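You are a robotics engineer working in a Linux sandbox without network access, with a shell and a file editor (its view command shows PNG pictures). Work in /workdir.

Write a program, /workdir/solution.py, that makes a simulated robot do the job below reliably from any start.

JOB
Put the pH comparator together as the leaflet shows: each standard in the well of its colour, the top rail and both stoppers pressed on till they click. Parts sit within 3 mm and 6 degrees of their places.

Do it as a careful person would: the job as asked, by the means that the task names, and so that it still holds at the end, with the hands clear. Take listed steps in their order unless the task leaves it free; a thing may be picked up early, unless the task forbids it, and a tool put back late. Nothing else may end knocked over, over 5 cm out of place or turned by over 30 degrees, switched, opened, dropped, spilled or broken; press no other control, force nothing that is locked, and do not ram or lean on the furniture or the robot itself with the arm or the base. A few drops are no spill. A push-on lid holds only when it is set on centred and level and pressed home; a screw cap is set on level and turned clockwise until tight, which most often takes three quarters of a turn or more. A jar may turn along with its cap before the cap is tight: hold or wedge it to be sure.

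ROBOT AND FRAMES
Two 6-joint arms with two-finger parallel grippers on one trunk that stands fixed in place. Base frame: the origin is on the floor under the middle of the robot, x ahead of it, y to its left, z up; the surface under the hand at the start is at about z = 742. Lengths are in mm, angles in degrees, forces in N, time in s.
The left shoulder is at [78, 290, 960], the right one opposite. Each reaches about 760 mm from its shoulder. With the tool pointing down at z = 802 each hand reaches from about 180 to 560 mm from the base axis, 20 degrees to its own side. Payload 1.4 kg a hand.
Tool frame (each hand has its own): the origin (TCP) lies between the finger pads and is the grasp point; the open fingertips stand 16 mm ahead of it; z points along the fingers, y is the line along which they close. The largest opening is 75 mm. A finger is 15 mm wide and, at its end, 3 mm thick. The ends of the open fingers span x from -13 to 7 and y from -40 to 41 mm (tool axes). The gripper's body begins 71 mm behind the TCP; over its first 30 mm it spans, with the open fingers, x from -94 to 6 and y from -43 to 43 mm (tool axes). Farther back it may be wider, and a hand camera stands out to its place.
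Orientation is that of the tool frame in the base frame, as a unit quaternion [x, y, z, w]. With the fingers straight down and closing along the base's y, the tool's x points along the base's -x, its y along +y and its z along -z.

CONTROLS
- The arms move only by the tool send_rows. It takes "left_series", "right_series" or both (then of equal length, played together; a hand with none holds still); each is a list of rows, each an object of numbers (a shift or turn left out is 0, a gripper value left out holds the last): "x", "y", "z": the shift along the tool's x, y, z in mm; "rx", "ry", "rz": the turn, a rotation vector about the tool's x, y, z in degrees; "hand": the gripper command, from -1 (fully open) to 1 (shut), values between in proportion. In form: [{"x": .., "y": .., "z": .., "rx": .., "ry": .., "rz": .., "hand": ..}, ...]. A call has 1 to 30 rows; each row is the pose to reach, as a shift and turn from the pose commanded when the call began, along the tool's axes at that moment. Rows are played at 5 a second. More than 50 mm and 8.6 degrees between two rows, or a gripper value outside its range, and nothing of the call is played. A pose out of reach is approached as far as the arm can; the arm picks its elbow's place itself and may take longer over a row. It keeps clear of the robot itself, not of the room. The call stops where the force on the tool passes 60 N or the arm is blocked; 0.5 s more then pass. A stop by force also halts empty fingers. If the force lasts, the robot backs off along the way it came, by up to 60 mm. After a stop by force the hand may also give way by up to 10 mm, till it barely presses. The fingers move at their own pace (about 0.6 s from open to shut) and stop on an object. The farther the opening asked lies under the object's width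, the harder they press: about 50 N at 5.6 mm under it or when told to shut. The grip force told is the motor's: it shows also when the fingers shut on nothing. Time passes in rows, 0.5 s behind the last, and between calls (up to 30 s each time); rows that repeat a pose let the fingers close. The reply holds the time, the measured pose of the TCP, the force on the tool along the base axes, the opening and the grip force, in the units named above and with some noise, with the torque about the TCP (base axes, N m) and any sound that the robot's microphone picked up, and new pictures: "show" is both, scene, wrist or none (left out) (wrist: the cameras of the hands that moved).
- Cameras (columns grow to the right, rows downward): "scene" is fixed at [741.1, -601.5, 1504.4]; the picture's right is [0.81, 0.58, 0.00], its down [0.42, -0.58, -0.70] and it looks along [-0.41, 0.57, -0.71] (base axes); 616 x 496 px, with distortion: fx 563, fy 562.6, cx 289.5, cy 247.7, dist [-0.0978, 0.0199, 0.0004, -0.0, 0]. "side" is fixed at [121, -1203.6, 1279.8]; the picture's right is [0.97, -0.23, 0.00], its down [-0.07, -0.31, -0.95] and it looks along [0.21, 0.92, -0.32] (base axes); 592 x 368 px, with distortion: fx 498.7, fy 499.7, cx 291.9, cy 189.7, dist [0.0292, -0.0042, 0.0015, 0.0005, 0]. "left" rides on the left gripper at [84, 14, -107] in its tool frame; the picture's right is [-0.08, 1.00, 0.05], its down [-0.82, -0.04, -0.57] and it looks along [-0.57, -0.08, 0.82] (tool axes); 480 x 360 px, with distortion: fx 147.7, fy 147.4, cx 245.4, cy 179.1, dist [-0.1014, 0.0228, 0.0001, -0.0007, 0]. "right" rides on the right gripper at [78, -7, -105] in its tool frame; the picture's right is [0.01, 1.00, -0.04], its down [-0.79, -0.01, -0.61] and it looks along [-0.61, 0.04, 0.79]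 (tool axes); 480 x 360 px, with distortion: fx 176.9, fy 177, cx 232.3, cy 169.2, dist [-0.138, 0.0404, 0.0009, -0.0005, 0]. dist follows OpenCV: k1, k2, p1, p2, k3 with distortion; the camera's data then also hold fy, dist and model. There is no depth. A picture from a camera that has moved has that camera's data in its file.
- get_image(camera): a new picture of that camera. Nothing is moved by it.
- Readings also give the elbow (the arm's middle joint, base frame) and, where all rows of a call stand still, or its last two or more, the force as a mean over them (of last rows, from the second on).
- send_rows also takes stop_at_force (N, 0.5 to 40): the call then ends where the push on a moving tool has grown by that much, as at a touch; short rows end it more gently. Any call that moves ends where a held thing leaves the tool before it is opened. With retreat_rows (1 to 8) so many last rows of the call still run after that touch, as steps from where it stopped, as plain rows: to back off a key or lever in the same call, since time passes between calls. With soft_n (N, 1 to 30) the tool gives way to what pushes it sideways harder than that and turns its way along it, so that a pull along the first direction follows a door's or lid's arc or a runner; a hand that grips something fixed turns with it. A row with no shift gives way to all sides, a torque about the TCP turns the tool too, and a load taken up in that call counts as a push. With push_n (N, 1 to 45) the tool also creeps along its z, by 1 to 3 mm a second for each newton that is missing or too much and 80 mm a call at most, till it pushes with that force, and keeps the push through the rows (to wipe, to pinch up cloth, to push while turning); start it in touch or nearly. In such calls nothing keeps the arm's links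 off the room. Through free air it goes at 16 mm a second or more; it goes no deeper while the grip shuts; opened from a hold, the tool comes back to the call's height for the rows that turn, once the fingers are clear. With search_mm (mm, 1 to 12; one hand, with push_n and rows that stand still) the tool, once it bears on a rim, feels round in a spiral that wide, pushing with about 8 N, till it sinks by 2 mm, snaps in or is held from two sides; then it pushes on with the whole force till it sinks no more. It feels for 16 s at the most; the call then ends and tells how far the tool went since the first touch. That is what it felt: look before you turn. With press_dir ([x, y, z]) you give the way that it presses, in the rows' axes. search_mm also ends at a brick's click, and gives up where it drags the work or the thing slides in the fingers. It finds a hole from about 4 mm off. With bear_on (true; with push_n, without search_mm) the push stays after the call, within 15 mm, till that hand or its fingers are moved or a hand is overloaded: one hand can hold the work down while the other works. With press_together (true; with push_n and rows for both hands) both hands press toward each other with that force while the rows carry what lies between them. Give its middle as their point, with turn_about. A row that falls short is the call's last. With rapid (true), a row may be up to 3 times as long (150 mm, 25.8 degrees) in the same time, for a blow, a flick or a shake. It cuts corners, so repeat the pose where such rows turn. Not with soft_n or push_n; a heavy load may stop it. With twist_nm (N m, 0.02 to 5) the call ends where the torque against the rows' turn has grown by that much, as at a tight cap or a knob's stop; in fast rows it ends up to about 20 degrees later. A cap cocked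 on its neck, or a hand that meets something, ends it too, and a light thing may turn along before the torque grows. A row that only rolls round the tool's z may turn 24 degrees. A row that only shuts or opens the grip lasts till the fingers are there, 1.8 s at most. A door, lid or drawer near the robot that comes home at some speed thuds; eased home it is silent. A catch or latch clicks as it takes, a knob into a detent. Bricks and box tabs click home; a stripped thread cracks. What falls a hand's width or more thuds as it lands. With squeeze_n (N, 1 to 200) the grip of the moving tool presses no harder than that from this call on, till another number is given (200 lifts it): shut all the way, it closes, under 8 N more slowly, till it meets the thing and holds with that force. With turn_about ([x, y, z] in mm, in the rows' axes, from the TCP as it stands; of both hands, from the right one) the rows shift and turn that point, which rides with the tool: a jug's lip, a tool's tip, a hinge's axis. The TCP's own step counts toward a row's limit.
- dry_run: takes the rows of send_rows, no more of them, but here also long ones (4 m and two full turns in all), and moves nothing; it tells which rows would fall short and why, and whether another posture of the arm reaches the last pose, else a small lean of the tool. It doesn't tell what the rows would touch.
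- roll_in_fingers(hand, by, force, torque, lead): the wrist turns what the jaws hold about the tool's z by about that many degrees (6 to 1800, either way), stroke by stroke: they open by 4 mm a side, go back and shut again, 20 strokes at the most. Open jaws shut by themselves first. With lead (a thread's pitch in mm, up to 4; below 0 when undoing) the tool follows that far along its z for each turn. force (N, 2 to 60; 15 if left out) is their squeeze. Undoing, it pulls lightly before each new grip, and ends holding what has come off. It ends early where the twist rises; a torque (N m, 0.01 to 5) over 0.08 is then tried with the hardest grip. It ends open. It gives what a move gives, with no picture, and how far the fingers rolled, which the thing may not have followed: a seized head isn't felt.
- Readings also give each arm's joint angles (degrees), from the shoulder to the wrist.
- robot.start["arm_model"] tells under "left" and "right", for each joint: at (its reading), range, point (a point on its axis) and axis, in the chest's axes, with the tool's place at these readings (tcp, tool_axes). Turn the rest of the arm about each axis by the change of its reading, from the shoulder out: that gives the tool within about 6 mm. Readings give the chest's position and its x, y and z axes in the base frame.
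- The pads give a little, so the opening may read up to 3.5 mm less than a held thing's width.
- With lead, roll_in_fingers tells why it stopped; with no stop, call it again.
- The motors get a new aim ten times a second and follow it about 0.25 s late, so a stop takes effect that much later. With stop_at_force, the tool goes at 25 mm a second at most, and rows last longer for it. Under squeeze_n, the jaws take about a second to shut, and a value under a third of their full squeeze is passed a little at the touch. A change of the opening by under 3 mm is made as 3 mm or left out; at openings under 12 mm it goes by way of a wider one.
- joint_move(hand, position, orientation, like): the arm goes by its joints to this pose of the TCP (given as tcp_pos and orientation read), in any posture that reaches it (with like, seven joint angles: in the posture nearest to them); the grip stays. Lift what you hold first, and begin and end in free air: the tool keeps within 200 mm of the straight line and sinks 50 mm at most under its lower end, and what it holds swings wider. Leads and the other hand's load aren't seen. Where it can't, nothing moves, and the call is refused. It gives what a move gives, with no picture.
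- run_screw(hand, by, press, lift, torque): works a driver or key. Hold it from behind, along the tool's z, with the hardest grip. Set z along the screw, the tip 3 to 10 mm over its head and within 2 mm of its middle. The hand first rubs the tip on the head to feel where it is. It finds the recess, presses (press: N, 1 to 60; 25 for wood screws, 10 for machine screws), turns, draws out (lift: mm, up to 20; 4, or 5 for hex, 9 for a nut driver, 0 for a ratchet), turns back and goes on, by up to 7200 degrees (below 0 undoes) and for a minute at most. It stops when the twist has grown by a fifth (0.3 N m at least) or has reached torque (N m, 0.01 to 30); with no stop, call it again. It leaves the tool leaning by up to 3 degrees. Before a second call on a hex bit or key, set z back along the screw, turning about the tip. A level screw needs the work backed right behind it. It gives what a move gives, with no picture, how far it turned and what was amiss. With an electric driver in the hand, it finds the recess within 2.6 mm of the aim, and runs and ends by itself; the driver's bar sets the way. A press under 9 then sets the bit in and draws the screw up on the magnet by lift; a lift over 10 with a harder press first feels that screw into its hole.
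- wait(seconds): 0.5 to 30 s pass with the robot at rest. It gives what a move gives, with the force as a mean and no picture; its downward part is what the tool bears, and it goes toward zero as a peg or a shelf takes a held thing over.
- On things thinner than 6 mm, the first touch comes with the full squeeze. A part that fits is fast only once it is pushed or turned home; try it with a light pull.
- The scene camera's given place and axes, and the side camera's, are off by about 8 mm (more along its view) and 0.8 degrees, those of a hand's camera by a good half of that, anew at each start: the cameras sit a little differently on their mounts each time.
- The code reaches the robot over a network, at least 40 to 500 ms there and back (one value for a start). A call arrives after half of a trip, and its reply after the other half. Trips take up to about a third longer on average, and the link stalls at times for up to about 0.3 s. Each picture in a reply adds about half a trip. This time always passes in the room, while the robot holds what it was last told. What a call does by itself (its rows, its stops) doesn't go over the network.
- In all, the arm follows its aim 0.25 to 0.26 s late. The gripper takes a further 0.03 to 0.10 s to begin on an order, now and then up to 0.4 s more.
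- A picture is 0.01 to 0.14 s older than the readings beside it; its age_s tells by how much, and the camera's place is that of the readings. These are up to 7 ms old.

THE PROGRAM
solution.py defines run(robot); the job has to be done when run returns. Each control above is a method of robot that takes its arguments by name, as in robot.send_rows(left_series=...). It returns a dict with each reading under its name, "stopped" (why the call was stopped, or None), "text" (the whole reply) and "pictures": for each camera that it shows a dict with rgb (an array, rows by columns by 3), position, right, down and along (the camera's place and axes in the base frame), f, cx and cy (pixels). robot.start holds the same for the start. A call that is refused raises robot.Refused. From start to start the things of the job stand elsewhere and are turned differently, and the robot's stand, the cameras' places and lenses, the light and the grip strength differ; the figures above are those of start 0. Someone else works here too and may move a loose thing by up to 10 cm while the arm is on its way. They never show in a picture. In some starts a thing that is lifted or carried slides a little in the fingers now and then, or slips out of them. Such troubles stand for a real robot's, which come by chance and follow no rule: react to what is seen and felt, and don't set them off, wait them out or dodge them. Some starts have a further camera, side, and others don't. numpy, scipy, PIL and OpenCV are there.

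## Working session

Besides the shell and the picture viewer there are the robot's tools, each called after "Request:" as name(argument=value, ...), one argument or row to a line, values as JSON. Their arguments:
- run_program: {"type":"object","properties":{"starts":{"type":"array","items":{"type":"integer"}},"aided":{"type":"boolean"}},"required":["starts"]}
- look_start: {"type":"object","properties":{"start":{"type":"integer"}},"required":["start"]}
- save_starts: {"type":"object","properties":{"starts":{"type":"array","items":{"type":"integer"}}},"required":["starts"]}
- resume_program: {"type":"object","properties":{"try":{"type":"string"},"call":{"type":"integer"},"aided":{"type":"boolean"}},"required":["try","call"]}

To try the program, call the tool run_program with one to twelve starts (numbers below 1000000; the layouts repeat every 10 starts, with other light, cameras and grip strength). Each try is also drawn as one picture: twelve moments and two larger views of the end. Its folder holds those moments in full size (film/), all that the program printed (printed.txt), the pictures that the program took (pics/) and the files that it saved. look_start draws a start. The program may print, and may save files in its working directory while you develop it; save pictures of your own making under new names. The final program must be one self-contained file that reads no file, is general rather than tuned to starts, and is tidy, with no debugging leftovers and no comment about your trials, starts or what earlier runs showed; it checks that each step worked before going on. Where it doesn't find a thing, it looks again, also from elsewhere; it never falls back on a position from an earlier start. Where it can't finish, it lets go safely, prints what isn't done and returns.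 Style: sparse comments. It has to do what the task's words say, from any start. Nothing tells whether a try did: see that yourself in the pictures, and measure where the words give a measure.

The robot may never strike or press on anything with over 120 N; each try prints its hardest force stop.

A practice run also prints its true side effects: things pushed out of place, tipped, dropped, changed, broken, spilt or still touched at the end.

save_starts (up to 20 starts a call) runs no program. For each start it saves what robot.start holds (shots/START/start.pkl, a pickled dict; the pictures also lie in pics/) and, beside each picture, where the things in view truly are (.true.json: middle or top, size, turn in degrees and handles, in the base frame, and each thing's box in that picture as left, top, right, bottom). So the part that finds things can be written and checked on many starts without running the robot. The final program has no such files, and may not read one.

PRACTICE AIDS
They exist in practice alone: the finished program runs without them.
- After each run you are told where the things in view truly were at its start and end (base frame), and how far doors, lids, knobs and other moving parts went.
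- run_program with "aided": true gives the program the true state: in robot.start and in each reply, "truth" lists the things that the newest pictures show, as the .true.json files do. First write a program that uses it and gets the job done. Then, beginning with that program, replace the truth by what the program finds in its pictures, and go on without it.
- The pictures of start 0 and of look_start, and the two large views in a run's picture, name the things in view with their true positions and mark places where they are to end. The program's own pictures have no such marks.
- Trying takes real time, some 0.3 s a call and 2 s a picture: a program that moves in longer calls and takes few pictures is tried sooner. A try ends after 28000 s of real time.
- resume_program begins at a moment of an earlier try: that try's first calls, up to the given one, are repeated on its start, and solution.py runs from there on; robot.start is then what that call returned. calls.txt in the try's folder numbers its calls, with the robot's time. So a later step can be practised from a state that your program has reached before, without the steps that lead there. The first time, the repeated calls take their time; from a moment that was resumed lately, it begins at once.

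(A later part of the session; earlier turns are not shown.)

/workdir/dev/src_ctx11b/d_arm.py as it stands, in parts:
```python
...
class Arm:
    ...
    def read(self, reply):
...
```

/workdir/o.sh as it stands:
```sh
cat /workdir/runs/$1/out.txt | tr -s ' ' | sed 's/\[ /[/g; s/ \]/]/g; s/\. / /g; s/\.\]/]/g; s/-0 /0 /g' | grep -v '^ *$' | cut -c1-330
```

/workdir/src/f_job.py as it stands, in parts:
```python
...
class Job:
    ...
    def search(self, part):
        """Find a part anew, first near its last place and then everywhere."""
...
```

```bash
cd /workdir; sed -n 268,345p src/f_job.py
```

```text
        """Update a loose part's pose from a close view. False if it doesn't show there."""
        doubt = (3, 3, 0, 0, 0, 3) if part.round else (3, 0.2, 0.3, 0, 0, 1)
        shifts = itertools.product((-6, 0, 6), (0, -6, 6) if part.round else (0,))
        guesses = [((x, y, 0, 0, 0, 0), doubt, 0.05 * bool(x or y)) for x, y in shifts]
        axes = pose(part.middle, about(2, heading(part.T[:3, 1]) - 90))
        T, support = refit(part, [view], self.others(part), axes, guesses)
        print('check', offset(T, part.T)[[0, 1, 5]].round(1), round(support, 2), round(view.support, 2), end=' ')  # DBG
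        moved = norm(apply(T, part.feet) - apply(part.T, part.feet), axis=1).max()
        part.T = T
        return support > min(0.22, 0.55 * part.merit) + 0.015 * moved and (part.round or moved < 4)

    def pick(self, arm, part, T, gap):
        self.use(arm)
        arm.grip = inv(T) @ part.T
        over = arm.above(shifted(T, 35 * UP), OVER_Z)
        arm.travel(over, gap)
        arm.settle(over, [TIP], 2)
        view = self.look(arm)
        if not self.confirm(part, view):
            raise Setback("it isn't where it was")
        T = nudged(part.T @ inv(arm.grip), -view.error)
        arm.move(shifted(T, 20 * UP), pace=15)
        if not arm.settle(T, [TIP], 1.3, 7):
            raise Setback("the fingers don't get down round it")
        arm.fingers(0)
        if not arm.clasps(part):
            arm.fingers(gap)
            raise Setback("it wasn't between the fingers")
        part.refuted.clear()
        arm.hold(part, inv(nudged(arm.tool, view.error)) @ part.T @ inv(arm.grip))
        arm.shift(30 * UP, 8)

    def in_hand(self, arm):
        """A picture that tells where the block is and how the part sits between the fingers."""
        part, view = arm.held, self.look(arm)
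        guesses = [((0, y, 0, 0, 0, 0), (0.5, 1, 0.5, 0.7, 0.5, 0.5), 0.02 * abs(y)) for y in (0, -1.5, 1.5)]
        farthest = 15 if part.kind in ("cell", "bottle") else 5 * part.round
        slides = [(-slide * view.tool[2, :3], 0.08) for slide in np.arange(farthest, 0, -2.5)]
        if arm.felt_slide.any():
            slides.append((-arm.felt_slide, 0.08))
        seen_slide = slid_by(view, part.at(view.tool @ arm.grip)) if part.kind == "standard" else 0
        if seen_slide > 2.5:
            slides.append((-seen_slide * arm.grip[:3, 2], 0))
        guesses += [((*shift, 0, 0, 0), (1, 1, 1, 0.7, 0.5, 0.5), handicap) for shift, handicap in slides]
        T, _ = refit(part.at(view.tool @ arm.grip), [view], self.others(part), view.tool, guesses)
        view.grip = inv(view.tool) @ T
        print('\n  in hand', offset(view.grip @ inv(arm.grip), pose()).round(1), round(_, 2), round(view.support, 2), end=' ')  # DBG
        return view

    def line_up(self, arm, spot):
        """Bring the held part over a spot, following the block if that was moved. Returns the entry to use."""
        for _ in range(3):
            holds = inv(arm.grip) @ pose(grid((0, -2, 2), (0,), (0, -2)).T)
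            costs, entries = landings(arm, arm.held, spot, holds, self.others(arm.held))
            if costs.min() == np.inf:
                break
            entry = entries[np.isfinite(costs).argmax()]
            print('  lean', round(tilt(entry)), end=' ')  # DBG
            planned, T = spot.T, spot.T @ entry @ inv(arm.grip)
            arm.travel(shifted(T, spot.over * UP))
            arm.settle(shifted(T, spot.over * UP), apply(arm.grip, arm.held.feet), 2)
            view = self.look(arm)
            if spot.base is RACKS or view.support and norm(offset(spot.T, planned)) < 8:
                arm.move(shifted(T, (spot.depth + 14) * UP), pace=10)
                return entry
            self.face_block((-100, 0, 220))
            if not arm.held:
                break
        raise Setback("it can't be lined up with its place")

    def regrip(self, arm, entry):
        """Stand the screen on the wells between loosened fingers, so that it is held level at a known height."""
        part, goal = arm.held, self.block.T @ pose(RINGS[3] - (2, 0, 0)) @ entry
        T = goal @ inv(arm.grip)
        arm.move(shifted(T, 25 * UP), shifted(T, -2 * UP), pace=4)
        arm.held = None
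        arm.fingers(13)
        arm.fingers(0)
```

```bash
cd /workdir; cat src/d_arm.py
```

```text
# ---------------------------------------------------------------- arms

JOINTS = [0, 1, 3, 4, 5, 6]
TRUNK = Box(-200, 148, -417, 417, -180, -85)
HULL = [(60, 0, -150), (75, 0, -110), (-44, 38, -60), (-44, -38, -60), (-44, 0, -146)]


class Linkage:
    """Closed-form kinematics of one arm in the base frame, for single poses or stacks of them."""

    def __init__(self, model, chest):
        self.rest, self.limits = np.array(model["at"])[JOINTS], np.array(model["range"])[JOINTS].T
        P, A = np.array(model["point"])[JOINTS] + chest, np.array(model["axis"])[JOINTS]
        R = Rotation.from_matrix(np.transpose(model["tool_axes"])).as_matrix()
        self.chest, self.foot, self.swing = chest, P[0], heading(P[3] - P[0])
        out = about(2, self.swing)[:, 0]
        wrist = P[4] + A[4] * ((P[5] - P[4]) @ A[4])
        self.wrist = (wrist - model["tcp"] - chest) @ R
        self.links = np.diff([(p - P[0]) @ (out + 1j * UP) for p in (*P[:4], wrist)])
        self.sign = np.sign([A[0, 2], *(A[1:4] @ np.cross(UP, out)), A[4] @ out, -A[5] @ R[:, 2]])
        self.bend = self.wrist_angles(self.swing, R)
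        self.limits[0, 2] = self.rest[2] - np.angle(self.links[1] / self.links[2], deg=True) + 7

    @staticmethod
    def wrist_angles(swing, R):
        M = about(2, -swing) @ R @ DOWN
        return np.degrees(np.stack([np.arctan2(M[..., 0, 2], M[..., 2, 2]), -np.arcsin(np.clip(M[..., 1, 2], -1, 1)),
                                    np.arctan2(M[..., 1, 0], M[..., 1, 1])], -1))

    def chain(self, q, stretch=0):
        """Upper arm, forearm and wrist link as complex numbers, outward + i * up."""
        d = (q - self.rest) * self.sign
        pitches = np.radians(np.cumsum(d[..., 1:4], -1))
        return self.links[1:] * (1 + stretch / abs(self.links[1:])) * np.exp(-1j * pitches)

    def ends(self, q, stretch=0):
        """Where the upper arm, the forearm and the wrist link end."""
        w = (self.links[0] + self.chain(q, stretch).cumsum(-1))[..., None]
        out = about(2, self.swing + ((q - self.rest) * self.sign)[..., :1])[..., 0]
        return self.foot + out * w.real + UP * w.imag

    def forward(self, q, stretch=0):
        d = (q - self.rest) * self.sign
        R = (about(2, self.swing + d[..., 0]) @ about(1, self.bend[0] + d[..., 1:4].sum(-1))
             @ about(0, self.bend[1] + d[..., 4]) @ about(2, self.bend[2] + d[..., 5]) @ DOWN)
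        return pose(self.ends(q, stretch)[..., 2, :] - R @ self.wrist, R)

    def inverse(self, T, stretch=0):
        upper, fore, last = self.links[1:] * (1 + stretch / abs(self.links[1:]))
        w = T[..., :3, 3] + T[..., :3, :3] @ self.wrist - self.foot
        bend = wrap(self.wrist_angles(heading(w), T[..., :3, :3]) - self.bend)
        z = np.hypot(w[..., 0], w[..., 1]) + 1j * w[..., 2] - self.links[0]
        z = z - last * np.exp(-1j * np.radians(bend[..., 0]))
        cosine = (abs(z) ** 2 + abs(upper) ** 2 - abs(fore) ** 2) / (2 * abs(z) * abs(upper))
        elbow = z / abs(z) * abs(upper) * np.exp(1j * np.arccos(np.clip(cosine, -1, 1)))
        a, b = -np.angle(elbow / upper, deg=True), -np.angle((z - elbow) / fore, deg=True)
        d = np.stack([heading(w) - self.swing, a, b - a, bend[..., 0] - b, bend[..., 1], bend[..., 2]], -1)
        return self.rest + d * self.sign

    def loads(self, q):
        """Rough gravity torques on the joints, N m."""
        upper, fore, last = np.moveaxis(self.chain(q).real, -1, 0) / 1000
        lean = -0.4 * np.sin(np.radians(self.bend[1] + (q[..., 4] - self.rest[4]) * self.sign[4]))
        shoulder = 30 * upper + 19 * (fore + last)
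        return np.stack([0 * last, shoulder, 19 * (fore + last), 19 * last, lean, 0 * last], -1) * self.sign

    def room(self, q):
        """Degrees left to the nearest joint limit; fewer near full stretch, the trunk or the shoulder."""
        hand = apply(self.forward(q), HULL)
        trunk = TRUNK.distance(np.concatenate([hand, self.ends(q)], -2) - self.chest) - 55
        shoulder = norm(hand - self.foot - 60 * UP, axis=-1) - 108
        left = np.minimum((q - self.limits[0]) * [1, 1, 0.4, 1, 1, 1], self.limits[1] - q)
        return np.concatenate([left, trunk / 3, shoulder / 3], -1).min(-1)


# An arm's unknowns: joint zeros, backlash, sag, link lengths, camera mount, stand and the kit's scale.
ZERO, PLAY, SAG, STRETCH, MOUNT, STAND, SCALE = np.s_[0:6, 6:12, 12:18, 18:21, 21:27, 27:33, 33]
GUESS = np.r_[[0] * 6, 0.17, 0.1, 0.05, 0.05, 0.1, 0.08, 0, 0.08, 0, 0.5, 0.85, 0, [0] * 13, 1.0, 0, 1.02]
DOUBT = np.r_[2, 2, 2, 3, 3, 3, [0.06] * 6, 0.01, 0.07, 0.12, 0.3, 0.4, 0.01, [1.2] * 3, [4] * 3, [0.5] * 3,
              20, 20, 15, 0.5, 0.6, 3, 0.05]
JITTER = np.diag(np.square([0.5, 0.5, 0.5, 0.14, 0.14, 0.14]))
# How far each joint trails its command, in degrees: by itself, and more for each N m that it bears.
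DRAG, LOAD_DRAG = np.array([[0.42, 0.47, 0.68, 0.8, 0.86, 0.8], [0, 0.12, 0.05, 0, 1.15, 0]])
# How far each joint gives to a N m, and the share of the arm's weight that the motors leave unborne.
GIVE, DROOP = np.degrees(1 / np.array([80, 80, 80, 10, 10, 10])), 0.045
ROW_KEYS = ("x", "y", "z", "rx", "ry", "rz")


class Arm:
    """One arm: a self-calibrating model of where it truly is, and moves that allow for joint friction."""

    def __init__(self, robot, side):
        self.robot, self.side = robot, side
        self.linkage = Linkage(robot.start["arm_model"][side], np.array(robot.start["chest position"]))
        self.x, self.spread, self.sightings = GUESS.copy(), np.diag(DOUBT ** 2), []
        self.kit = pose()
        self.trim, self.lag = np.zeros(6), np.zeros(6)
        self.held, self.grip, self.felt_slide = None, None, np.zeros(3)
        self.snapped, self.shunned = False, []
        self.read(robot.start)
        self.command, self.synced = self.reading, False
        self.bracket = inv(self.reading) @ View(robot.start["pictures"][side]).T

    def read(self, reply):
        def get(key):
            return np.array(reply[f"{self.side}_{key}"], float)

        told = pose(get("tcp_pos"), Rotation.from_quat(get("orientation")).as_matrix())
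        q = get("joint angles")[JOINTS]
        r, A = jacobian(lambda x: np.r_[(x - q) / 0.04, offset(self.linkage.forward(x), told) / 0.08], q)
        self.q = q - np.linalg.lstsq(A, r, rcond=None)[0]
        self.reading = self.linkage.forward(self.q)
        self.gap, self.force, self.reply = float(get("finger_gap")), get("wrist_force"), reply
        self.listen(reply)

    def listen(self, reply):
        heard = " ".join(row for row in reply["text"].splitlines() if row.startswith("heard"))
        self.snapped |= "snap" in heard or "click" in heard

    def call(self, control, **arguments):
        try:
            self.read(getattr(self.robot, control)(**arguments))
            hitch = self.reply["stopped"] or "out of reach" * ("out of reach" in self.reply["text"])
        except self.robot.Refused as refusal:
            hitch = str(refusal)
        if hitch:
            self.command, self.synced = self.reading, False
        if self.held:
            self.held.T = self.tool @ self.grip
            if not self.clasps(self.held):
                self.held, hitch = None, "the part slipped out"
        if hitch:
            raise Setback(f"{self.side} hand: {hitch}")

    def tool_at(self, q, lag, x):
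        true = q + x[ZERO] - x[PLAY] * lag + x[SAG] * self.linkage.loads(q)
        T = inv(nudged(self.kit, x[STAND])) @ self.linkage.forward(true, x[STRETCH])
        T[..., :3, 3] /= x[SCALE]
        return T

    def camera_on_tool(self, x):
        T = nudged(self.bracket, x[MOUNT])
        T[:3, 3] /= x[SCALE]
        return T

    @property
    def tool(self):
        return self.tool_at(self.q, self.lag, self.x)

    @property
    def foot(self):
        return apply(inv(nudged(self.kit, self.x[STAND])), self.linkage.foot) / self.x[SCALE]

    def joints_for(self, T):
        T = nudged(self.kit, self.x[STAND]) @ pose(T[..., :3, 3] * self.x[SCALE], T[..., :3, :3])
        q = self.linkage.inverse(T, self.x[STRETCH]) - self.x[ZERO]
        return q - self.x[SAG] * self.linkage.loads(q - self.x[SAG] * self.linkage.loads(q))

    def room(self, T):
        return self.linkage.room(self.joints_for(T))

    # -- seeing

    def hand_mask(self, view):
        mask, back = np.zeros_like(view.mask), inv(nudged(self.bracket, self.x[MOUNT]))

        def fill(points, grow):
            u = view.lens(apply(back, points))[:, None] + grow * circle(0, 1, 8)[:, :2]
            cv2.fillConvexPoly(mask, cv2.convexHull(u.reshape(-1, 2).round().astype(np.int32)), 255)

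        for side, k in itertools.product((-1, 1), range(len(FINGER) - 1)):
            fill([(x, side * (self.gap / 2 + t), z) for z, x0, x1, thick in FINGER[k:k + 2]
                  for x in (x0, x1) for t in (0, thick)], 2.5 + 1.5 * k)
        fill(grid((-90, 10), np.linspace(-47, 47, 5), (-62, -101)).T, 9)
        fill(grid((-70, -15), (-30, 30), (-100, -130, -150)).T, 9)
        return mask

    def predict(self, q, lag, T):
        """How far camera pose T is from the model's, and the model's derivative by its unknowns."""
        r, A = jacobian(lambda x: offset(T, self.tool_at(q, lag, x) @ self.camera_on_tool(x)), self.x, 1e-4)
        return r, -A

    def look(self, block, parts):
        """Take a picture, find the camera's pose from block and board, and learn from it."""
        reply = self.robot.get_image(camera=self.side)
        self.listen(reply)
        view = View(reply["pictures"][self.side])
        view.mask = self.hand_mask(view)
        view.T = guess = self.tool @ self.camera_on_tool(self.x)
        A = self.predict(self.q, self.lag, guess)[1]
        spread = A @ self.spread @ A.T + JITTER
        seen = locate_camera(view, spread, block, parts, len(self.sightings) < 8)
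        if seen:
            soften = inv(np.eye(6) + seen[0] @ JITTER)
            self.learn((self.q, self.lag, guess, soften @ seen[0], soften @ seen[1]))
        view.tool = view.T @ inv(self.camera_on_tool(self.x))
        view.error = offset(view.tool, self.tool)
        return view

    def learn(self, sighting):
        self.sightings.append(sighting)
        anew = len(self.sightings) <= 12
        for _ in range(3 if anew else 1):
            H = np.diag(DOUBT ** -2.0) if anew else inv(self.spread)
            b = H @ (GUESS - self.x) * anew
            for q, lag, T, info, pull in self.sightings if anew else [sighting]:
                r, A = self.predict(q, lag, T)
                H, b = H + A.T @ info @ A, b + A.T @ (info @ r + pull)
            self.spread = inv(H)
            self.x = self.x + self.spread @ b

    # -- moving

    def send(self, commands, gap=None):
        """Play joint commands as rows. Rows count from the last commanded pose, so that is tracked."""
        commands = np.clip(commands, self.linkage.limits[0] + 1, self.linkage.limits[1] - 1)
        poses = [self.command]
        for q, T in zip(commands, self.linkage.forward(commands)):
            last, d = poses[-1], offset(T, poses[-1])
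            # A quick bend of the elbow reads as a force on the tool.
            n = 1 + int(max(norm(d[:3]) / 48, norm(d[3:]) / 8.3, abs(q - self.linkage.inverse(last))[2] / 5))
            poses += [nudged(last, d * (k + 1) / n) for k in range(n)]
        hand = {} if gap is None else {"hand": float(np.clip(1 - gap / 37.5, -1, 1))}
        for first in range(1, len(poses), 30):
            steps = [offset(inv(self.command) @ T, pose()) for T in poses[first:first + 30]]
            steps = [np.r_[s[:3].round(1), s[3:].round(2)] for s in steps]
            rows = [dict(zip(ROW_KEYS, map(float, s)), **hand) for s in steps]
            self.command = self.command @ nudged(pose(), steps[-1])
            self.call("send_rows", **{self.side + "_series": rows})
            trail = self.linkage.inverse(self.command) - self.q
            self.lag = np.where(abs(trail) > 0.5 * self.drag(self.q), np.sign(trail), self.lag)

    def drag(self, q):
        return DRAG + LOAD_DRAG * abs(self.linkage.loads(q))

    def sync(self, q=None):
        """Give an absolute command, after which the commanded pose is known exactly."""
        q = np.clip(self.q if q is None else q, self.linkage.limits[0] + 3, self.linkage.limits[1] - 3)
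        T = self.linkage.forward(q)
        p, quat = T[:3, 3].round(1), Rotation.from_matrix(T[:3, :3]).as_quat().round(3)
        self.command, self.synced = pose(p, Rotation.from_quat(quat).as_matrix()), True
        like = np.insert(q, 2, 0).tolist()
        self.call("joint_move", hand=self.side, position=p.tolist(), orientation=quat.tolist(), like=like)

    def within_limits(self, q):
        if (q < self.linkage.limits[0] + 1).any() or (q > self.linkage.limits[1] - 1).any():
            raise Setback(f"the {self.side} hand can't get there")
        return q

    def lead(self, path, way, gap=None):
        """Take the joints along path, commanding each ahead by its drag in the way that it turns."""
        ahead = way * (self.drag(path) + self.x[PLAY]) - DROOP * GIVE * self.linkage.loads(path)
        self.send(np.pad(path + ahead + self.trim, ((0, 2), (0, 0)), "edge"), gap)

    def follow(self, path, gap=None):
        way, last = np.zeros_like(path), self.q - self.x[PLAY] * self.lag
        for k, q in enumerate(path):
            way[k] = np.sign(q - last) * (abs(q - last) > 0.06)
            last = np.where(way[k], q, last)
        for k in range(len(path) - 2, -1, -1):
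            way[k] = np.where(way[k], way[k], way[k + 1])
        for k in range(len(path)):
            way[k] = np.where(way[k], way[k], way[k - 1] if k else self.lag)
        self.lead(path, way, gap)

    def arc(self, A, B, pace):
        """Joint path from tool pose A to B that sweeps round the arm's foot; pace is units a row."""
        a, b = A[:3, 3] - self.foot, B[:3, 3] - self.foot
        sweep = wrap(heading(b) - heading(a))
        b, twist = about(2, -sweep) @ b, offset(pose(R=about(2, -sweep) @ B[:3, :3]), A)[3:]
        qa, qb = self.joints_for(A), self.within_limits(self.joints_for(B))
        n = int(max(norm(B[:3, 3] - A[:3, 3]), 6 * (norm(twist) + abs(sweep)), 6 * abs(qb - qa)[5]) / pace * 1.5) + 2
        t = np.arange(1, n + 1) / n
        t = t * t * (3 - 2 * t)
        T = self.tool_at(qa + t[:, None] * (qb - qa), 0, self.x)
        p = self.foot + (about(2, sweep * t) @ (a + t[:, None] * (b - a))[..., None])[..., 0]
        ways = [shifted(T, share * (p - T[:, :3, 3])) for share in (1, 0.5, 0)]
        if self.held:
            # A load is swung round level; where the wrist can't do that, it is raised by as much as it dips.
            spin = wrap(np.diff(heading(np.r_[[A], T][:, :3, 1]))).sum()
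            tip = offset(pose(R=about(2, -spin) @ B[:3, :3]), A)[3:]
            level = pose(p, about(2, spin * t) @ [turn(tip * share) for share in t] @ A[:3, :3])
            dips = np.outer([max(0, self.hang(P) - self.hang(Q)) for P, Q in zip(T, level)], UP)
            ways = [level, *(shifted(way, dips) for way in ways), *ways]
        for path in map(self.joints_for, ways):
            if self.linkage.room(path).min() > min(2, self.linkage.room(qa), self.linkage.room(qb)) - 0.5:
                break
        return path

    def move(self, *goals, pace=35, gap=None):
        stops = [self.tool, *goals]
        self.follow(np.concatenate([self.arc(A, B, pace) for A, B in zip(stops, goals)]), gap)

    def shift(self, d, pace):
        self.move(shifted(self.tool, d), pace=pace)

    def levers(self, q, point):
        """How a point of the tool's frame moves with each joint, units a degree."""
        return jacobian(lambda q: apply(self.tool_at(q, 0, self.x), point), q)[1]

    def settle(self, T, points, tolerance, most=np.inf, sunk=np.inf):
        """Come down on pose T until these points of the tool's frame are within tolerance of their places.

        Small corrections make the joints stick and jump, so each try lifts off and brings all of them in sliding.
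        False if something is in the way, so that a try bears on it or misses by over most, or if one ends sunk too low.
        """
        q, trim = self.within_limits(self.joints_for(T)), self.trim
        J = self.levers(q, np.mean(points, axis=0))
        back = np.r_[1, 1.8 * np.sign(J[2, 1:3]), 0, 0, 1.4]
        back[3:5] = np.clip(np.linalg.solve(J[:2, 3:5], -J[:2] @ back), -6, 6)
        for k in range(9):
            self.lead(q + np.outer((1, 1, 1, 1, 0.75, 0.5, 0.25, 0), back), np.outer([1] * 3 + [-1] * 5, np.sign(back)))
            off = apply(T, points) - apply(self.tool, points)
            miss = norm(off * [1, 1, 0.5], axis=1).max()
            print(round(miss, 1), end=' ')  # DBG
            if miss < tolerance * (1 + 0.1 * k):
                break
            if miss > most or self.force[2] > 4.5 or off[:, 2].min() > sunk or self.snapped:
                self.trim = trim
                return False
            self.trim = np.clip(self.trim + (q - self.q + self.x[PLAY] * self.lag) / min(k + 1.5, 3), -2, 2)
        return miss < 3 * tolerance

    def press(self, point, most):
        """Bear straight down with a point of the tool, harder and harder until something snaps, then ease off.

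        The soft arm can't rest far behind its command, so the higher forces come as strokes that return at once.
        """
        start = base = self.linkage.inverse(self.command)
        height = apply(self.tool, point)[2]
        for force in range(4, most + 1, 4):
            command = start - GIVE * force * np.degrees(self.levers(self.q, point)[2]) / 1000
            lead, step = (norm((self.linkage.forward(command) - T)[:3, 3]) for T in (self.reading, self.command))
            if lead < 190:
                self.send([*np.linspace(base, command, 4)[1:], command])
                base = command
            else:
                stroke = np.linspace(base, command, int(step / 44) + 2)
                self.send([*stroke[1:], *stroke[::-1]])
            print('   ', force, round(lead), self.force, apply(self.tool, point).round(1), self.snapped)  # DBG
            if self.snapped or apply(self.tool, point)[2] < height - 10 - force / 2.2:
                break
        self.send(np.linspace(base, start, 8)[1:])

    def fingers(self, gap):
        self.call("send_rows", **{self.side + "_series": [{"hand": float(np.clip(1 - gap / 37.5, -1, 1))}] * 2})

    def clasps(self, part):
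        half = part.half_width(self.grip[1])
        return abs(self.gap + 0.6 - 2 * half * self.x[SCALE]) < 1.2 + 0.1 * half

    def hold(self, part, error):
        """Note a part as held. The pads centre and align it; what it is off the planned grip along them stays."""
        print('gap', self.gap, 'off', error[:3, 3].round(1))  # DBG
        self.held, self.felt_slide = part, np.zeros(3)
        self.grip = nudged(pose(), offset(error, pose()) * [1, 0, 1, 0, 1, 0]) @ self.grip

    def hang(self, T):
        """How far the hand and its load reach below the tool's origin."""
        X = hand_points(self, self.gap)
        if self.held:
            X = np.r_[X, apply(self.grip, self.held.corners)]
        return T[2, 3] - apply(T, X)[:, 2].min()

    def above(self, T, height):
        """T raised till the hand and its load clear a height, and drawn in as far as the arm's reach asks."""
        T = shifted(T, UP * max(0, height + self.hang(T) - T[2, 3]))
        inward = (self.foot - T[:3, 3]) * [1, 1, 0]
        T = shifted(T, np.outer(range(0, 80, 3), inward / norm(inward)))
        return T[np.minimum(self.joints_for(T)[:, 2] - self.linkage.limits[0, 2], 8).argmax()]

    def rise(self):
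        """Go straight up out of whatever the hand is in, and on over the top of everything."""
        high = self.above(self.tool, SAFE_Z)
        climb = high[2, 3] - self.tool[2, 3]
        if climb > 8:
            steps = [self.above(self.tool, SAFE_Z - d) for d in np.linspace(climb, 0, int(climb / 8) + 2)[1:]]
            self.follow(self.joints_for(np.array(steps)))

    def travel(self, T, gap=None):
        """Go to T over the top of everything."""
        self.rise()
        if not self.synced:
            self.sync()
        self.trim = np.zeros(6)
        self.move(self.above(T, SAFE_Z), T, gap=gap)

    def park(self):
        """Draw back to the arm's own side, high over the bench."""
        side = np.sign(self.linkage.foot[1])
        self.sync(self.linkage.inverse(pose(self.linkage.foot + [190, 170 * side, 50], aim(40 * side))))

    def viewpoints(self, target, heights, rolls=(0,), sides=(0,)):
        """Reachable tool poses whose camera has target in the free part of its picture."""
        yaw, pitch, roll, ahead, side, height = grid(range(-100, 101, 20), (-20, -10, 0, 15, 30, 45), rolls,
                                                     (2, 10, 18), sides, heights)
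        R = aim(heading(target - self.foot) + yaw, pitch, roll)
        ray = (R @ about(1, -ahead) @ about(0, side))[:, :, 2]
        eye = target + ray * ((height - target[2]) / np.minimum(ray[:, 2], -0.1))[:, None]
        T = pose(eye - R @ self.camera_on_tool(self.x)[:3, 3], R)
        good = (self.room(T) > 6) & (T[:, 2, 3] > SAFE_Z + 16) & (norm(T[:, :2, 3] - self.foot[:2], axis=1) > 190)
        return T[good], eye[good], np.c_[yaw, pitch, ahead][good]
```

```bash
cd /workdir; sh o.sh 054_start202 | head -50 | cut -c1-400
```

```text
costs [29 29 27 24 21 99 99 99 25 20 99 99 99 99 99 33 33 34 99 99 99 99 32 31 31 29 28 99 99]
1.0 SLID right 16 -38 [-21.1 0.4 7] [5.5 0.9 1.2] seen [-16.3 0 -5.3]
costs [19 99 99 99 99 99 99 99 99 99 99 99 99 99 99 22 24 26 99 99 99 99 99 99 99 99 99 99 99]
opal screen right 39 10 1.4 check [-0.2 0.1 -0.1] 0.66 0.67 0.5 gap 2.9 off [-0.6 0.2 -0]
 lean 0 7.4 5.1 1.7 
 in hand [0.1 -0.4 0.3 0.3 -0.5 0.5] 0.72 0.5 8.1 at [5.9 4.5 38.6 7.2 4.6 30.8] way -7 [4.3 4.2 31 5 4.4 23.2] gap 2.9 off [3.3 5.8 5]
regrip [3.3 5.8 5 -0.8 -0.2 0.3] 
 in hand [-0.1 0.1 0.1 0.3 -0.1 0.1] 0.74 0.56 8.6 at [6.9 6.8 39.3 7.7 6.9 31.8] way -7 [3.5 5.9 30.5 5.1 6.1 21.9] gap 2.9 off [1.7 4.4 3.9]
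regrip [1.7 4.4 3.9 -0.4 -0.2 0] 
 in hand [-0.1 0.3 -0.1 0.3 0.2 0] 0.54 0.66 7.8 at [4.1 3.7 40 5.6 3.8 31.9] way -7 [3.5 3.7 30.9 4.5 3.9 22.3] gap 2.7 off [3.6 4.9 5.8]
regrip [3.6 4.9 5.8 -0.7 -0.2 0.1] 
 in hand [1.4 0.5 0.1 0.5 -0.7 0.1] 0.58 0.65 7.8 at [6 4.5 39.8 7.4 4.7 31.5] way -7 [4.8 3.9 30.3 5.4 4.1 22.8] gap 2.9 off [4 4.2 4.7]
regrip [4 4.2 4.7 -0.5 -0.1 0.1] 
 in hand [-0.2 0.2 0.1 0.3 -0.1 -0] 0.77 0.69 7.2 at [5.6 -0.2 37.4 6.7 -0.1 29.3] way -7 [4.9 1.6 31.3 5.9 1.8 22.3] !! it got away from the fingers
opal screen: it got away from the fingers
found [-13 2 52] 0 -186
opal screen right 20 14 2.0 1.4 check [-0.5 0.1 0] 0.45 0.72 1.6 1.9 1.5 gap 2.9 off [1 0.3 -1.7]
 lean 0 6.5 1.1 
 in hand [0.1 0.3 -0.1 0.6 0.2 0.2] 0.78 0.72 6.2 0.8 at [-0.7 3.2 29.5 0.9 3.4 21.8] way -7 [-1.2 3.4 21.7 -0.9 3.6 13.9] pull [0.9 0.5 11 0.5 0.5 11] then [-0.8 1.4 -2.2 -1.7 1.5 -3.3] 18 [-4.7 -0.7 0] 
 released, block [-17.1 -0.7 -5.6]
 lifts [-0.6 -0.3] 0.76 0.73
purple standard right 21 6 1.0 check [-0.3 -0.4 -0] 0.59 0.65 2.5 0.9 gap 12.9 off [-2.8 0.2 -2.2]
 lean 0 2.8 1.4 
 in hand [-0.3 -0.3 0 0.2 -0.3 -0] 0.55 0.76 2.0 0.5 at [-1.4 0.6 20.9] then [0 0.6 17.7] 18 [-0.3 -0.4 3.5] 
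 in hand [-0.2 -0.5 -0.1 -0.3 0 0.1] 0.54 0.75 1.9 2.4 1.4 0.9 at [-1.9 1.5 21.9] then [0 1.1 16.7] 18 [-0.5 0 3.5] 
 in hand [-0.3 -0.4 -0.1 -0.1 0 0] 0.51 0.76 1.8 0.9 0.6 at [-1.8 -0.4 20.5] then [-0.6 -0.6 13.7] 18 [0.6 -0.3 1.1] then [0.4 -0.4 -0.6] 18 [0.8 0.4 3.4] 
 released, block [-16.2 0.4 -5.9]
 lifts [0.1 0.1] 0.5 0.75
blue standard right 39 6 1.2 check [0 -0.2 0] 0.48 0.69 2.3 2.0 1.6 2.0 1.3 gap 13.3 off [0.1 -1.2 0.6]
 lean 0 1.6 
 in hand [-0.1 -0.2 0.3 0.1 -0.3 -0] 0.55 0.72 1.9 1.4 1.4 1.4 0.5 at [-1.3 -0.2 22.5] then [-0.7 0.1 15.9] 18 [-0.2 0.7 1.4] then [-0.4 -0.1 -0.3] 18 [0.5 0.3 2] 
 released, block [-16.3 0.1 -5.9]
 lifts [-0.2 -0.2] 0.67 0.73
teal standard right 33 5 2.6 1.8 check [0 0.1 0] 0.52 0.68 1.1 gap 12.9 off [0.2 0.5 -1.1]
 lean 0 1.5 
 in hand [-0.2 0 0.2 -0.3 -0.3 0.1] 0.45 0.74 1.6 1.4 2.9 1.4 1.1 at [-1.2 0.9 22.6] then [-0.4 0.4 14.3] 18 [0.4 0.3 1.8] then [1.2 0.4 -0.6] 18 [-0.5 1.5 8.4] 
 released, block [-16.2 0.1 -5.9]
 lifts [0.1 0.1] 0.65 0.75
green standard right 39 7 2.8 2.4 3.2 2.7 2.1 check [0.2 -0.1 0] 0.45 0.65 5.1 2.0 2.3 1.9 4.4 1.8 gap 12.9 off [1.4 -0.9 -0.1]
 lean 0 2.3 1.1 
 in hand [1.8 -0.2 2.8 0.3 -0.2 -0.1] 0.54 0.73 1.0 1.3 1.4 0.9 at [-2.1 0.7 21.8] then [-0.3 0.2 15.9] 18 [0.5 -0.2 1.5] then [0.8 0.3 -0.7] 18 [-0.2 0.9 5.2] 
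 released, block [-16.2 0.3 -5.9]
 lifts [-0.1 -0.1] 0.61 0.75
yellow standard left 50 12 0.6 check [-0.6 -0.2 0] 0.46 0.56 1.4 0.2 gap 12.9 off [0 0.1 -0.2]
 lean 0 1.5 
 in hand [-0.1 0.6 0.2 0 -0.3 -0] 0.44 0.67 1.3 3.0 2.2 3.4 3.6 1.0 at [-1 -0.1 22.9] then [0.3 -0.9 17.9] 18 [0.1 0 3.2] 
 in hand [0.1 0.3 0.1 -0.2 -0.1 0.1] 0.41 0.58 1.7 0.5 at [-1.7 1.1 22] then [-1.6 0.5 12.1] 18 [0.3 -1.2 0.6] then [-1.3 -0.5 -0.2] 18 [-1.9 1.1 2.4] 
 released, block [-15.9 -0.1 -5.9]
 lifts [-0.5 -0.5] 0.46 0.57
orange standard right 27 5 1.8 check [-0.2 -0.1 -0] 0.52 0.68 1.6 1.0 gap 13.1 off [-0.4 -0.1 1.2]
```

```bash
cd /workdir; cat o.sh; ls runs | tail -45 | tr '\n' ' '; cat > t17.py <<'E'
import glob,re
n=0
for f in sorted(glob.glob('runs/04[4-9]*/**/out.txt',recursive=True)+glob.glob('runs/05*/**/out.txt',recursive=True)):
    L=open(f).read().splitlines()
    for i,l in enumerate(L):
        m=re.search(r'lean (-?\d+) ((?:\d+\.\d )+)',l)
        if m:
            n+=1
            v=[float(x) for x in m.group(2).split()]
            if max(v)>5:
                nxt=L[i+1] if i+1<len(L) else ''
                mm=re.search(r'\]\s+\S+ \S+ (.*?) at',nxt)
                print(f.split('/')[1], L[i-1][:26], v, '->', mm.group(1) if mm else nxt[:50])
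print(n)
E
python3 t17.py
```

```text
cat /workdir/runs/$1/out.txt | tr -s ' ' | sed 's/\[ /[/g; s/ \]/]/g; s/\. / /g; s/\.\]/]/g; s/-0 /0 /g' | grep -v '^ *$' | cut -c1-330
050_start151 050_start152 050_start153 050_start155 050_start159 050_start163 051_start132 051_start151 051_start152 051_start170 051_start171 051_start173 051_start174 051_start175 051_start176 051_start177 051_start178 051_start179 052_start132 052_start151 052_start152 052_start170 052_start171 052_start173 052_start174 052_start175 052_start176 052_start177 052_start178 052_start179 053_start200 053_start201 053_start202 053_start203 053_start204 053_start205 053_start206 053_start207 053_start208 053_start209 053_start211 053_start213 054_start201 054_start202 054_start211 044_start0 2.0 0.9 check [-0.1 -0.1 - [5.9, 2.5, 1.5] -> 2.2 0.8
044_start0 top rail left 10 23  2.3 0 [8.2, 2.9, 1.5] -> 2.7 4.3 0.9
044_start4 1.4 check [ 0.1 -0.1  0.1] [10.8, 9.3, 8.0, 7.0, 6.7, 7.6, 7.3, 6.7, 6.3] -> 21.8
044_start8 opal screen right 15 5  1. [5.2, 1.5] -> 2.6 0.6
044_start8 blue standard left 33 6  0 [6.2, 1.8] -> 2.0 2.8 1.4 2.2 1.7 0.8
044_start8 teal standard left 33 6  1 [5.3, 4.5, 1.5] -> 3.7 1.0 1.8 1.2 1.0
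044_start8 1.0 check [-0.  -0.  -0.1] [5.6, 1.9] -> 2.3 2.3 1.8
044_start8 1.3 check [ 0.1 -0.   0. ] [11.7, 4.2, 1.9] -> 2.9 1.5
044_start9 top rail right 39 83 relay [10.2, 2.7, 1.7] -> 3.0 0.9
044_start9 top rail left 15 45 relay  [6.4, 3.0, 2.9, 0.8] -> 2.2 0.3
044_start9 0.9 check [0.3 0.1 0.2] 0. [6.9, 4.0, 1.0] -> 2.2 1.4
044_start9 top rail left 8 78 relay 1 [8.6, 2.9, 2.4, 1.3] -> 0.8
044_start9 top rail left 15 45 relay  [6.6, 3.3, 2.8, 1.4] -> 0.9
044_start9 top rail right 10 11  1.0  [5.2, 3.6, 3.7, 2.4] -> 2.1 5.1 2.1 2.5 2.3 2.3 3.3 3.6 2.5
045_start108 blue standard left 33 6  1 [2.8, 7.5, 0.8] -> 0.5
045_start108 teal standard left 33 6  1 [3.2, 5.3, 1.4] -> 2.8 2.4 1.1 0.9
045_start113 blue standard left 50 13   [5.9, 4.0, 2.2] -> 1.2 0.9 0.9
045_start113 orange standard left 50 9  [5.8, 3.6, 3.0, 4.3, 1.9] -> 2.4 1.7 1.6 1.0
045_start113 top rail right 47 35  1.4  [10.0, 2.6, 1.2] -> 1.6 2.2 2.3 2.5 2.8 1.2
045_start113 indicator bottle right 33  [8.4, 3.1, 4.6, 3.1, 0.9] -> 1.0 0.8
045_start120 opal screen right 21 5  1. [10.3, 2.4, 4.0, 1.9] -> 3.8 4.0 3.7 3.2 3.1 2.8 3.9 3.0 3.6
045_start121 opal screen left 39 19  0. [3.3, 6.7, 1.4] -> 3.3 2.6 2.0 2.4 0.6
045_start121 top rail left 33 15  0.4 c [5.9, 1.9] -> 1.9 0.9 1.2 1.0
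045_start123 middle stopper right 33 7  [8.1, 2.7, 2.9, 4.1, 1.8] -> 2.3 1.6 1.7 2.9 3.4 1.1
045_start124 blue standard left 27 5  1 [4.3, 2.7, 6.3, 3.5, 2.6] -> 2.8 1.3 2.3 1.8 1.8 2.1 1.7 2.0 1.9
045_start125 opal screen right 27 14  1 [5.8, 1.1] -> 1.1 1.1
045_start126 middle stopper right 15 5  [5.1, 3.6, 2.9, 2.3] -> 1.3 1.1 1.4 0.6
045_start127 top rail left 16 43 relay  [5.9, 1.1] -> 0.6
045_start127 top rail right 0 9  0.9 ch [2.9, 2.5, 5.4, 4.2, 2.1] -> 0.8 0.8
045_start129   in hand [ 0.2 -0.6  0.1  [5.1, 3.6, 3.2, 2.8, 1.8] -> 1.7 2.9 1.8 0.6
045_start129 top rail right 27 14  1.1  [3.7, 6.5, 1.4] -> 1.1 0.5
046_start121 opal screen left 39 19  0. [4.4, 6.0, 3.3, 0.8] -> 2.8 1.6 1.1
046_start121 top rail left 27 15  1.1 c [5.1, 1.2] -> 2.1 3.3 1.5 0.7
046_start121 indicator bottle right 39  [5.4, 1.6] -> 2.2 2.0 1.2 0.8
046_start130 opal screen right 21 5  1. [5.2, 1.3] -> 2.7 1.9
046_start131 opal screen left 39 19  0. [5.6, 1.8] -> 3.1 2.0 1.1
046_start132 top rail right 27 14  1.9  [7.6, 4.0, 2.3] -> 1.6 2.9 1.9 2.2 1.5 0.7
046_start133 opal screen right 27 22  1 [5.5, 2.1] -> 2.2 0.9
046_start133 indicator bottle right 33  [4.5, 6.6, 1.4] -> 4.6 1.8 0.8
046_start134 opal screen left 39 8  1.4 [5.2, 0.7] -> 2.6 1.7 1.3
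046_start135 top rail right 10 11  1.4  [5.6, 0.6] -> 1.1 1.1 0.9
046_start138 blue standard left 33 6  1 [2.6, 5.4, 2.5, 2.9, 1.7] -> 2.9 1.3 1.8 3.2 0.7
046_start138 teal standard left 33 6  3 [5.5, 1.6] -> 3.8 1.6 1.7 2.5 2.3 1.4 1.4 2.0 1.5
046_start139 opal screen right 21 14  2 [4.2, 6.2, 2.2] -> 4.4 2.9 1.2
047_start113 yellow standard left 45 9  [8.0, 3.9, 1.9] -> 2.0 2.5 0.6
047_start113 orange standard left 45 8  [3.6, 5.1, 2.7, 2.9, 2.2] -> 3.1 2.1 2.4 1.6 1.9 2.4 2.0 0.7
047_start113 middle cell right 39 7  1. [3.5, 5.6, 3.9, 1.0] -> 2.2 5.2 0.8
047_start113 indicator bottle right 39  [5.1, 2.3, 0.7] -> 3.2 0.7
047_start141 opal screen left 39 19  1. [9.3, 2.6, 2.9, 2.6, 4.5, 0.4] -> 2.3 1.5 2.6 1.6 1.7 0.8
047_start143 opal screen right 27 22  3 [5.2, 1.2] -> 2.0 0.8
047_start143 yellow standard left 39 7  [5.9, 4.2, 0.9] -> 2.6 2.6 1.2 1.9 1.5 1.1
047_start143 top rail left 35 26  1.1 c [5.4, 1.0] -> 2.1 1.1 1.7 1.9 3.8 5.0 1.7 2.0 1.7
047_start153 opal screen right 27 22  2 [8.6, 2.5, 1.1] -> 10.5
048_start133 opal screen left 50 13  1. [5.3, 1.9] -> 2.4 1.3 1.0
048_start153 opal screen left 50 12  1. [6.3, 5.4, 3.6, 1.2] -> 1.0
049_start132 opal screen right 45 11  1 [5.4, 3.4, 2.9, 2.3] -> 1.5 2.5 1.6 0.8
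050_start113 green standard left 39 8   [8.1, 4.7, 2.6, 1.6] -> 3.4 1.7 1.3 2.4 1.9 1.6 0.9
050_start132 opal screen right 45 10  1 [6.7, 3.7, 6.0, 1.3] -> 1.0
050_start132 top rail right 0 12  1.4 c [5.5, 2.0] -> 2.5 2.0 4.5 0.9
050_start141 top rail left 27 13  1.2 c [5.2, 1.9] -> 1.6 0.9 1.3 2.1 1.0
050_start142 opal screen right 39 8  1. [7.5, 6.9, 2.7, 3.3, 6.1, 1.8] -> 4.5 1.5 1.3
050_start142 red standard left 45 11  0 [5.3, 3.5, 1.2] -> 1.8 0.6
050_start142 top rail right 0 10  1.5 c [5.3, 2.4, 0.8] -> 1.8 2.1 1.3 1.9 2.9 1.9 0.7
050_start151 opal screen left 39 10  1. [7.3, 1.7] -> 3.1 2.8 1.2
050_start152 top rail right 0 12  2.7 1 [5.8, 1.0] -> 2.8 1.3 2.2 5.0 1.9 1.1
050_start153 opal screen left 50 13  1. [6.4, 5.6, 4.1, 1.4] -> 0.9
050_start155 red standard left 21 6  0. [7.2, 3.9, 1.2] -> 1.5 1.6 1.3 1.3 1.2 1.4 0.3
050_start163 opal screen left 50 13  1. [6.9, 2.6, 0.6] -> 1.1 1.3 1.2
050_start163 purple standard left 21 24 [5.5, 2.9, 1.9] -> 2.5 2.2 2.6 2.1 1.6 2.2 1.8 1.3
050_start163 yellow standard left 39 6  [6.0, 3.0, 3.6, 1.4] -> 2.2 1.0 1.1 0.9
050_start163 top rail left 34 23  0.4 c [8.1, 3.7, 0.8] -> 2.6 1.7 0.9
050_start163 indicator bottle right 27  [6.1, 2.1] -> 1.7 1.4 3.0 0.5
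052_start132 opal screen right 33 7  1. [7.9, 4.2, 4.3, 3.4, 2.0] -> 3.4 3.4 0.7
052_start151 opal screen left 39 10  1. [6.2, 1.9] -> 3.5 2.1 1.5 1.5 0.4
052_start151 top rail left 27 13  1.8 c [4.4, 7.9, 1.8] -> 1.9 2.0 2.2 0.4
052_start152 opal screen right 21 14  0 [5.7, 5.0, 3.6, 1.6] -> 2.7 1.4 1.0
052_start152 yellow standard left 50 13 [7.8, 5.7, 5.5, 0.9] -> 2.6 1.8 6.4 2.4 3.7 4.2 0.9
052_start152 orange standard right 27 5 [2.9, 5.7, 1.3] -> 1.9 1.7 2.8 0.9
052_start152 top rail right 27 13  2.4  [8.3, 3.0, 2.6, 2.3] -> 5.7 3.4 2.0 1.0
052_start170 teal standard left 27 5  1 [7.1, 2.6, 2.7, 1.8] -> 5.3 0.7
052_start171 blue standard left 39 7  1 [8.1, 4.3, 2.1] -> 3.9 1.7 1.1 2.4 0.5
052_start173 orange standard left 33 6  [6.1, 2.9, 0.8] -> 2.1 1.8 1.9 1.4 0.7
052_start176 top rail left 15 10  2.0 c [6.2, 3.8, 3.8, 2.6] -> 4.2 1.6 1.9 1.7 0.9
054_start202 opal screen right 39 10  1 [7.4, 5.1, 1.7] -> 8.1
054_start202 opal screen right 20 14  2 [6.5, 1.1] -> 6.2 0.8
054_start211 indicator bottle right 33  [5.9, 3.3, 2.0] -> 1.5 1.6 0.8
877
```

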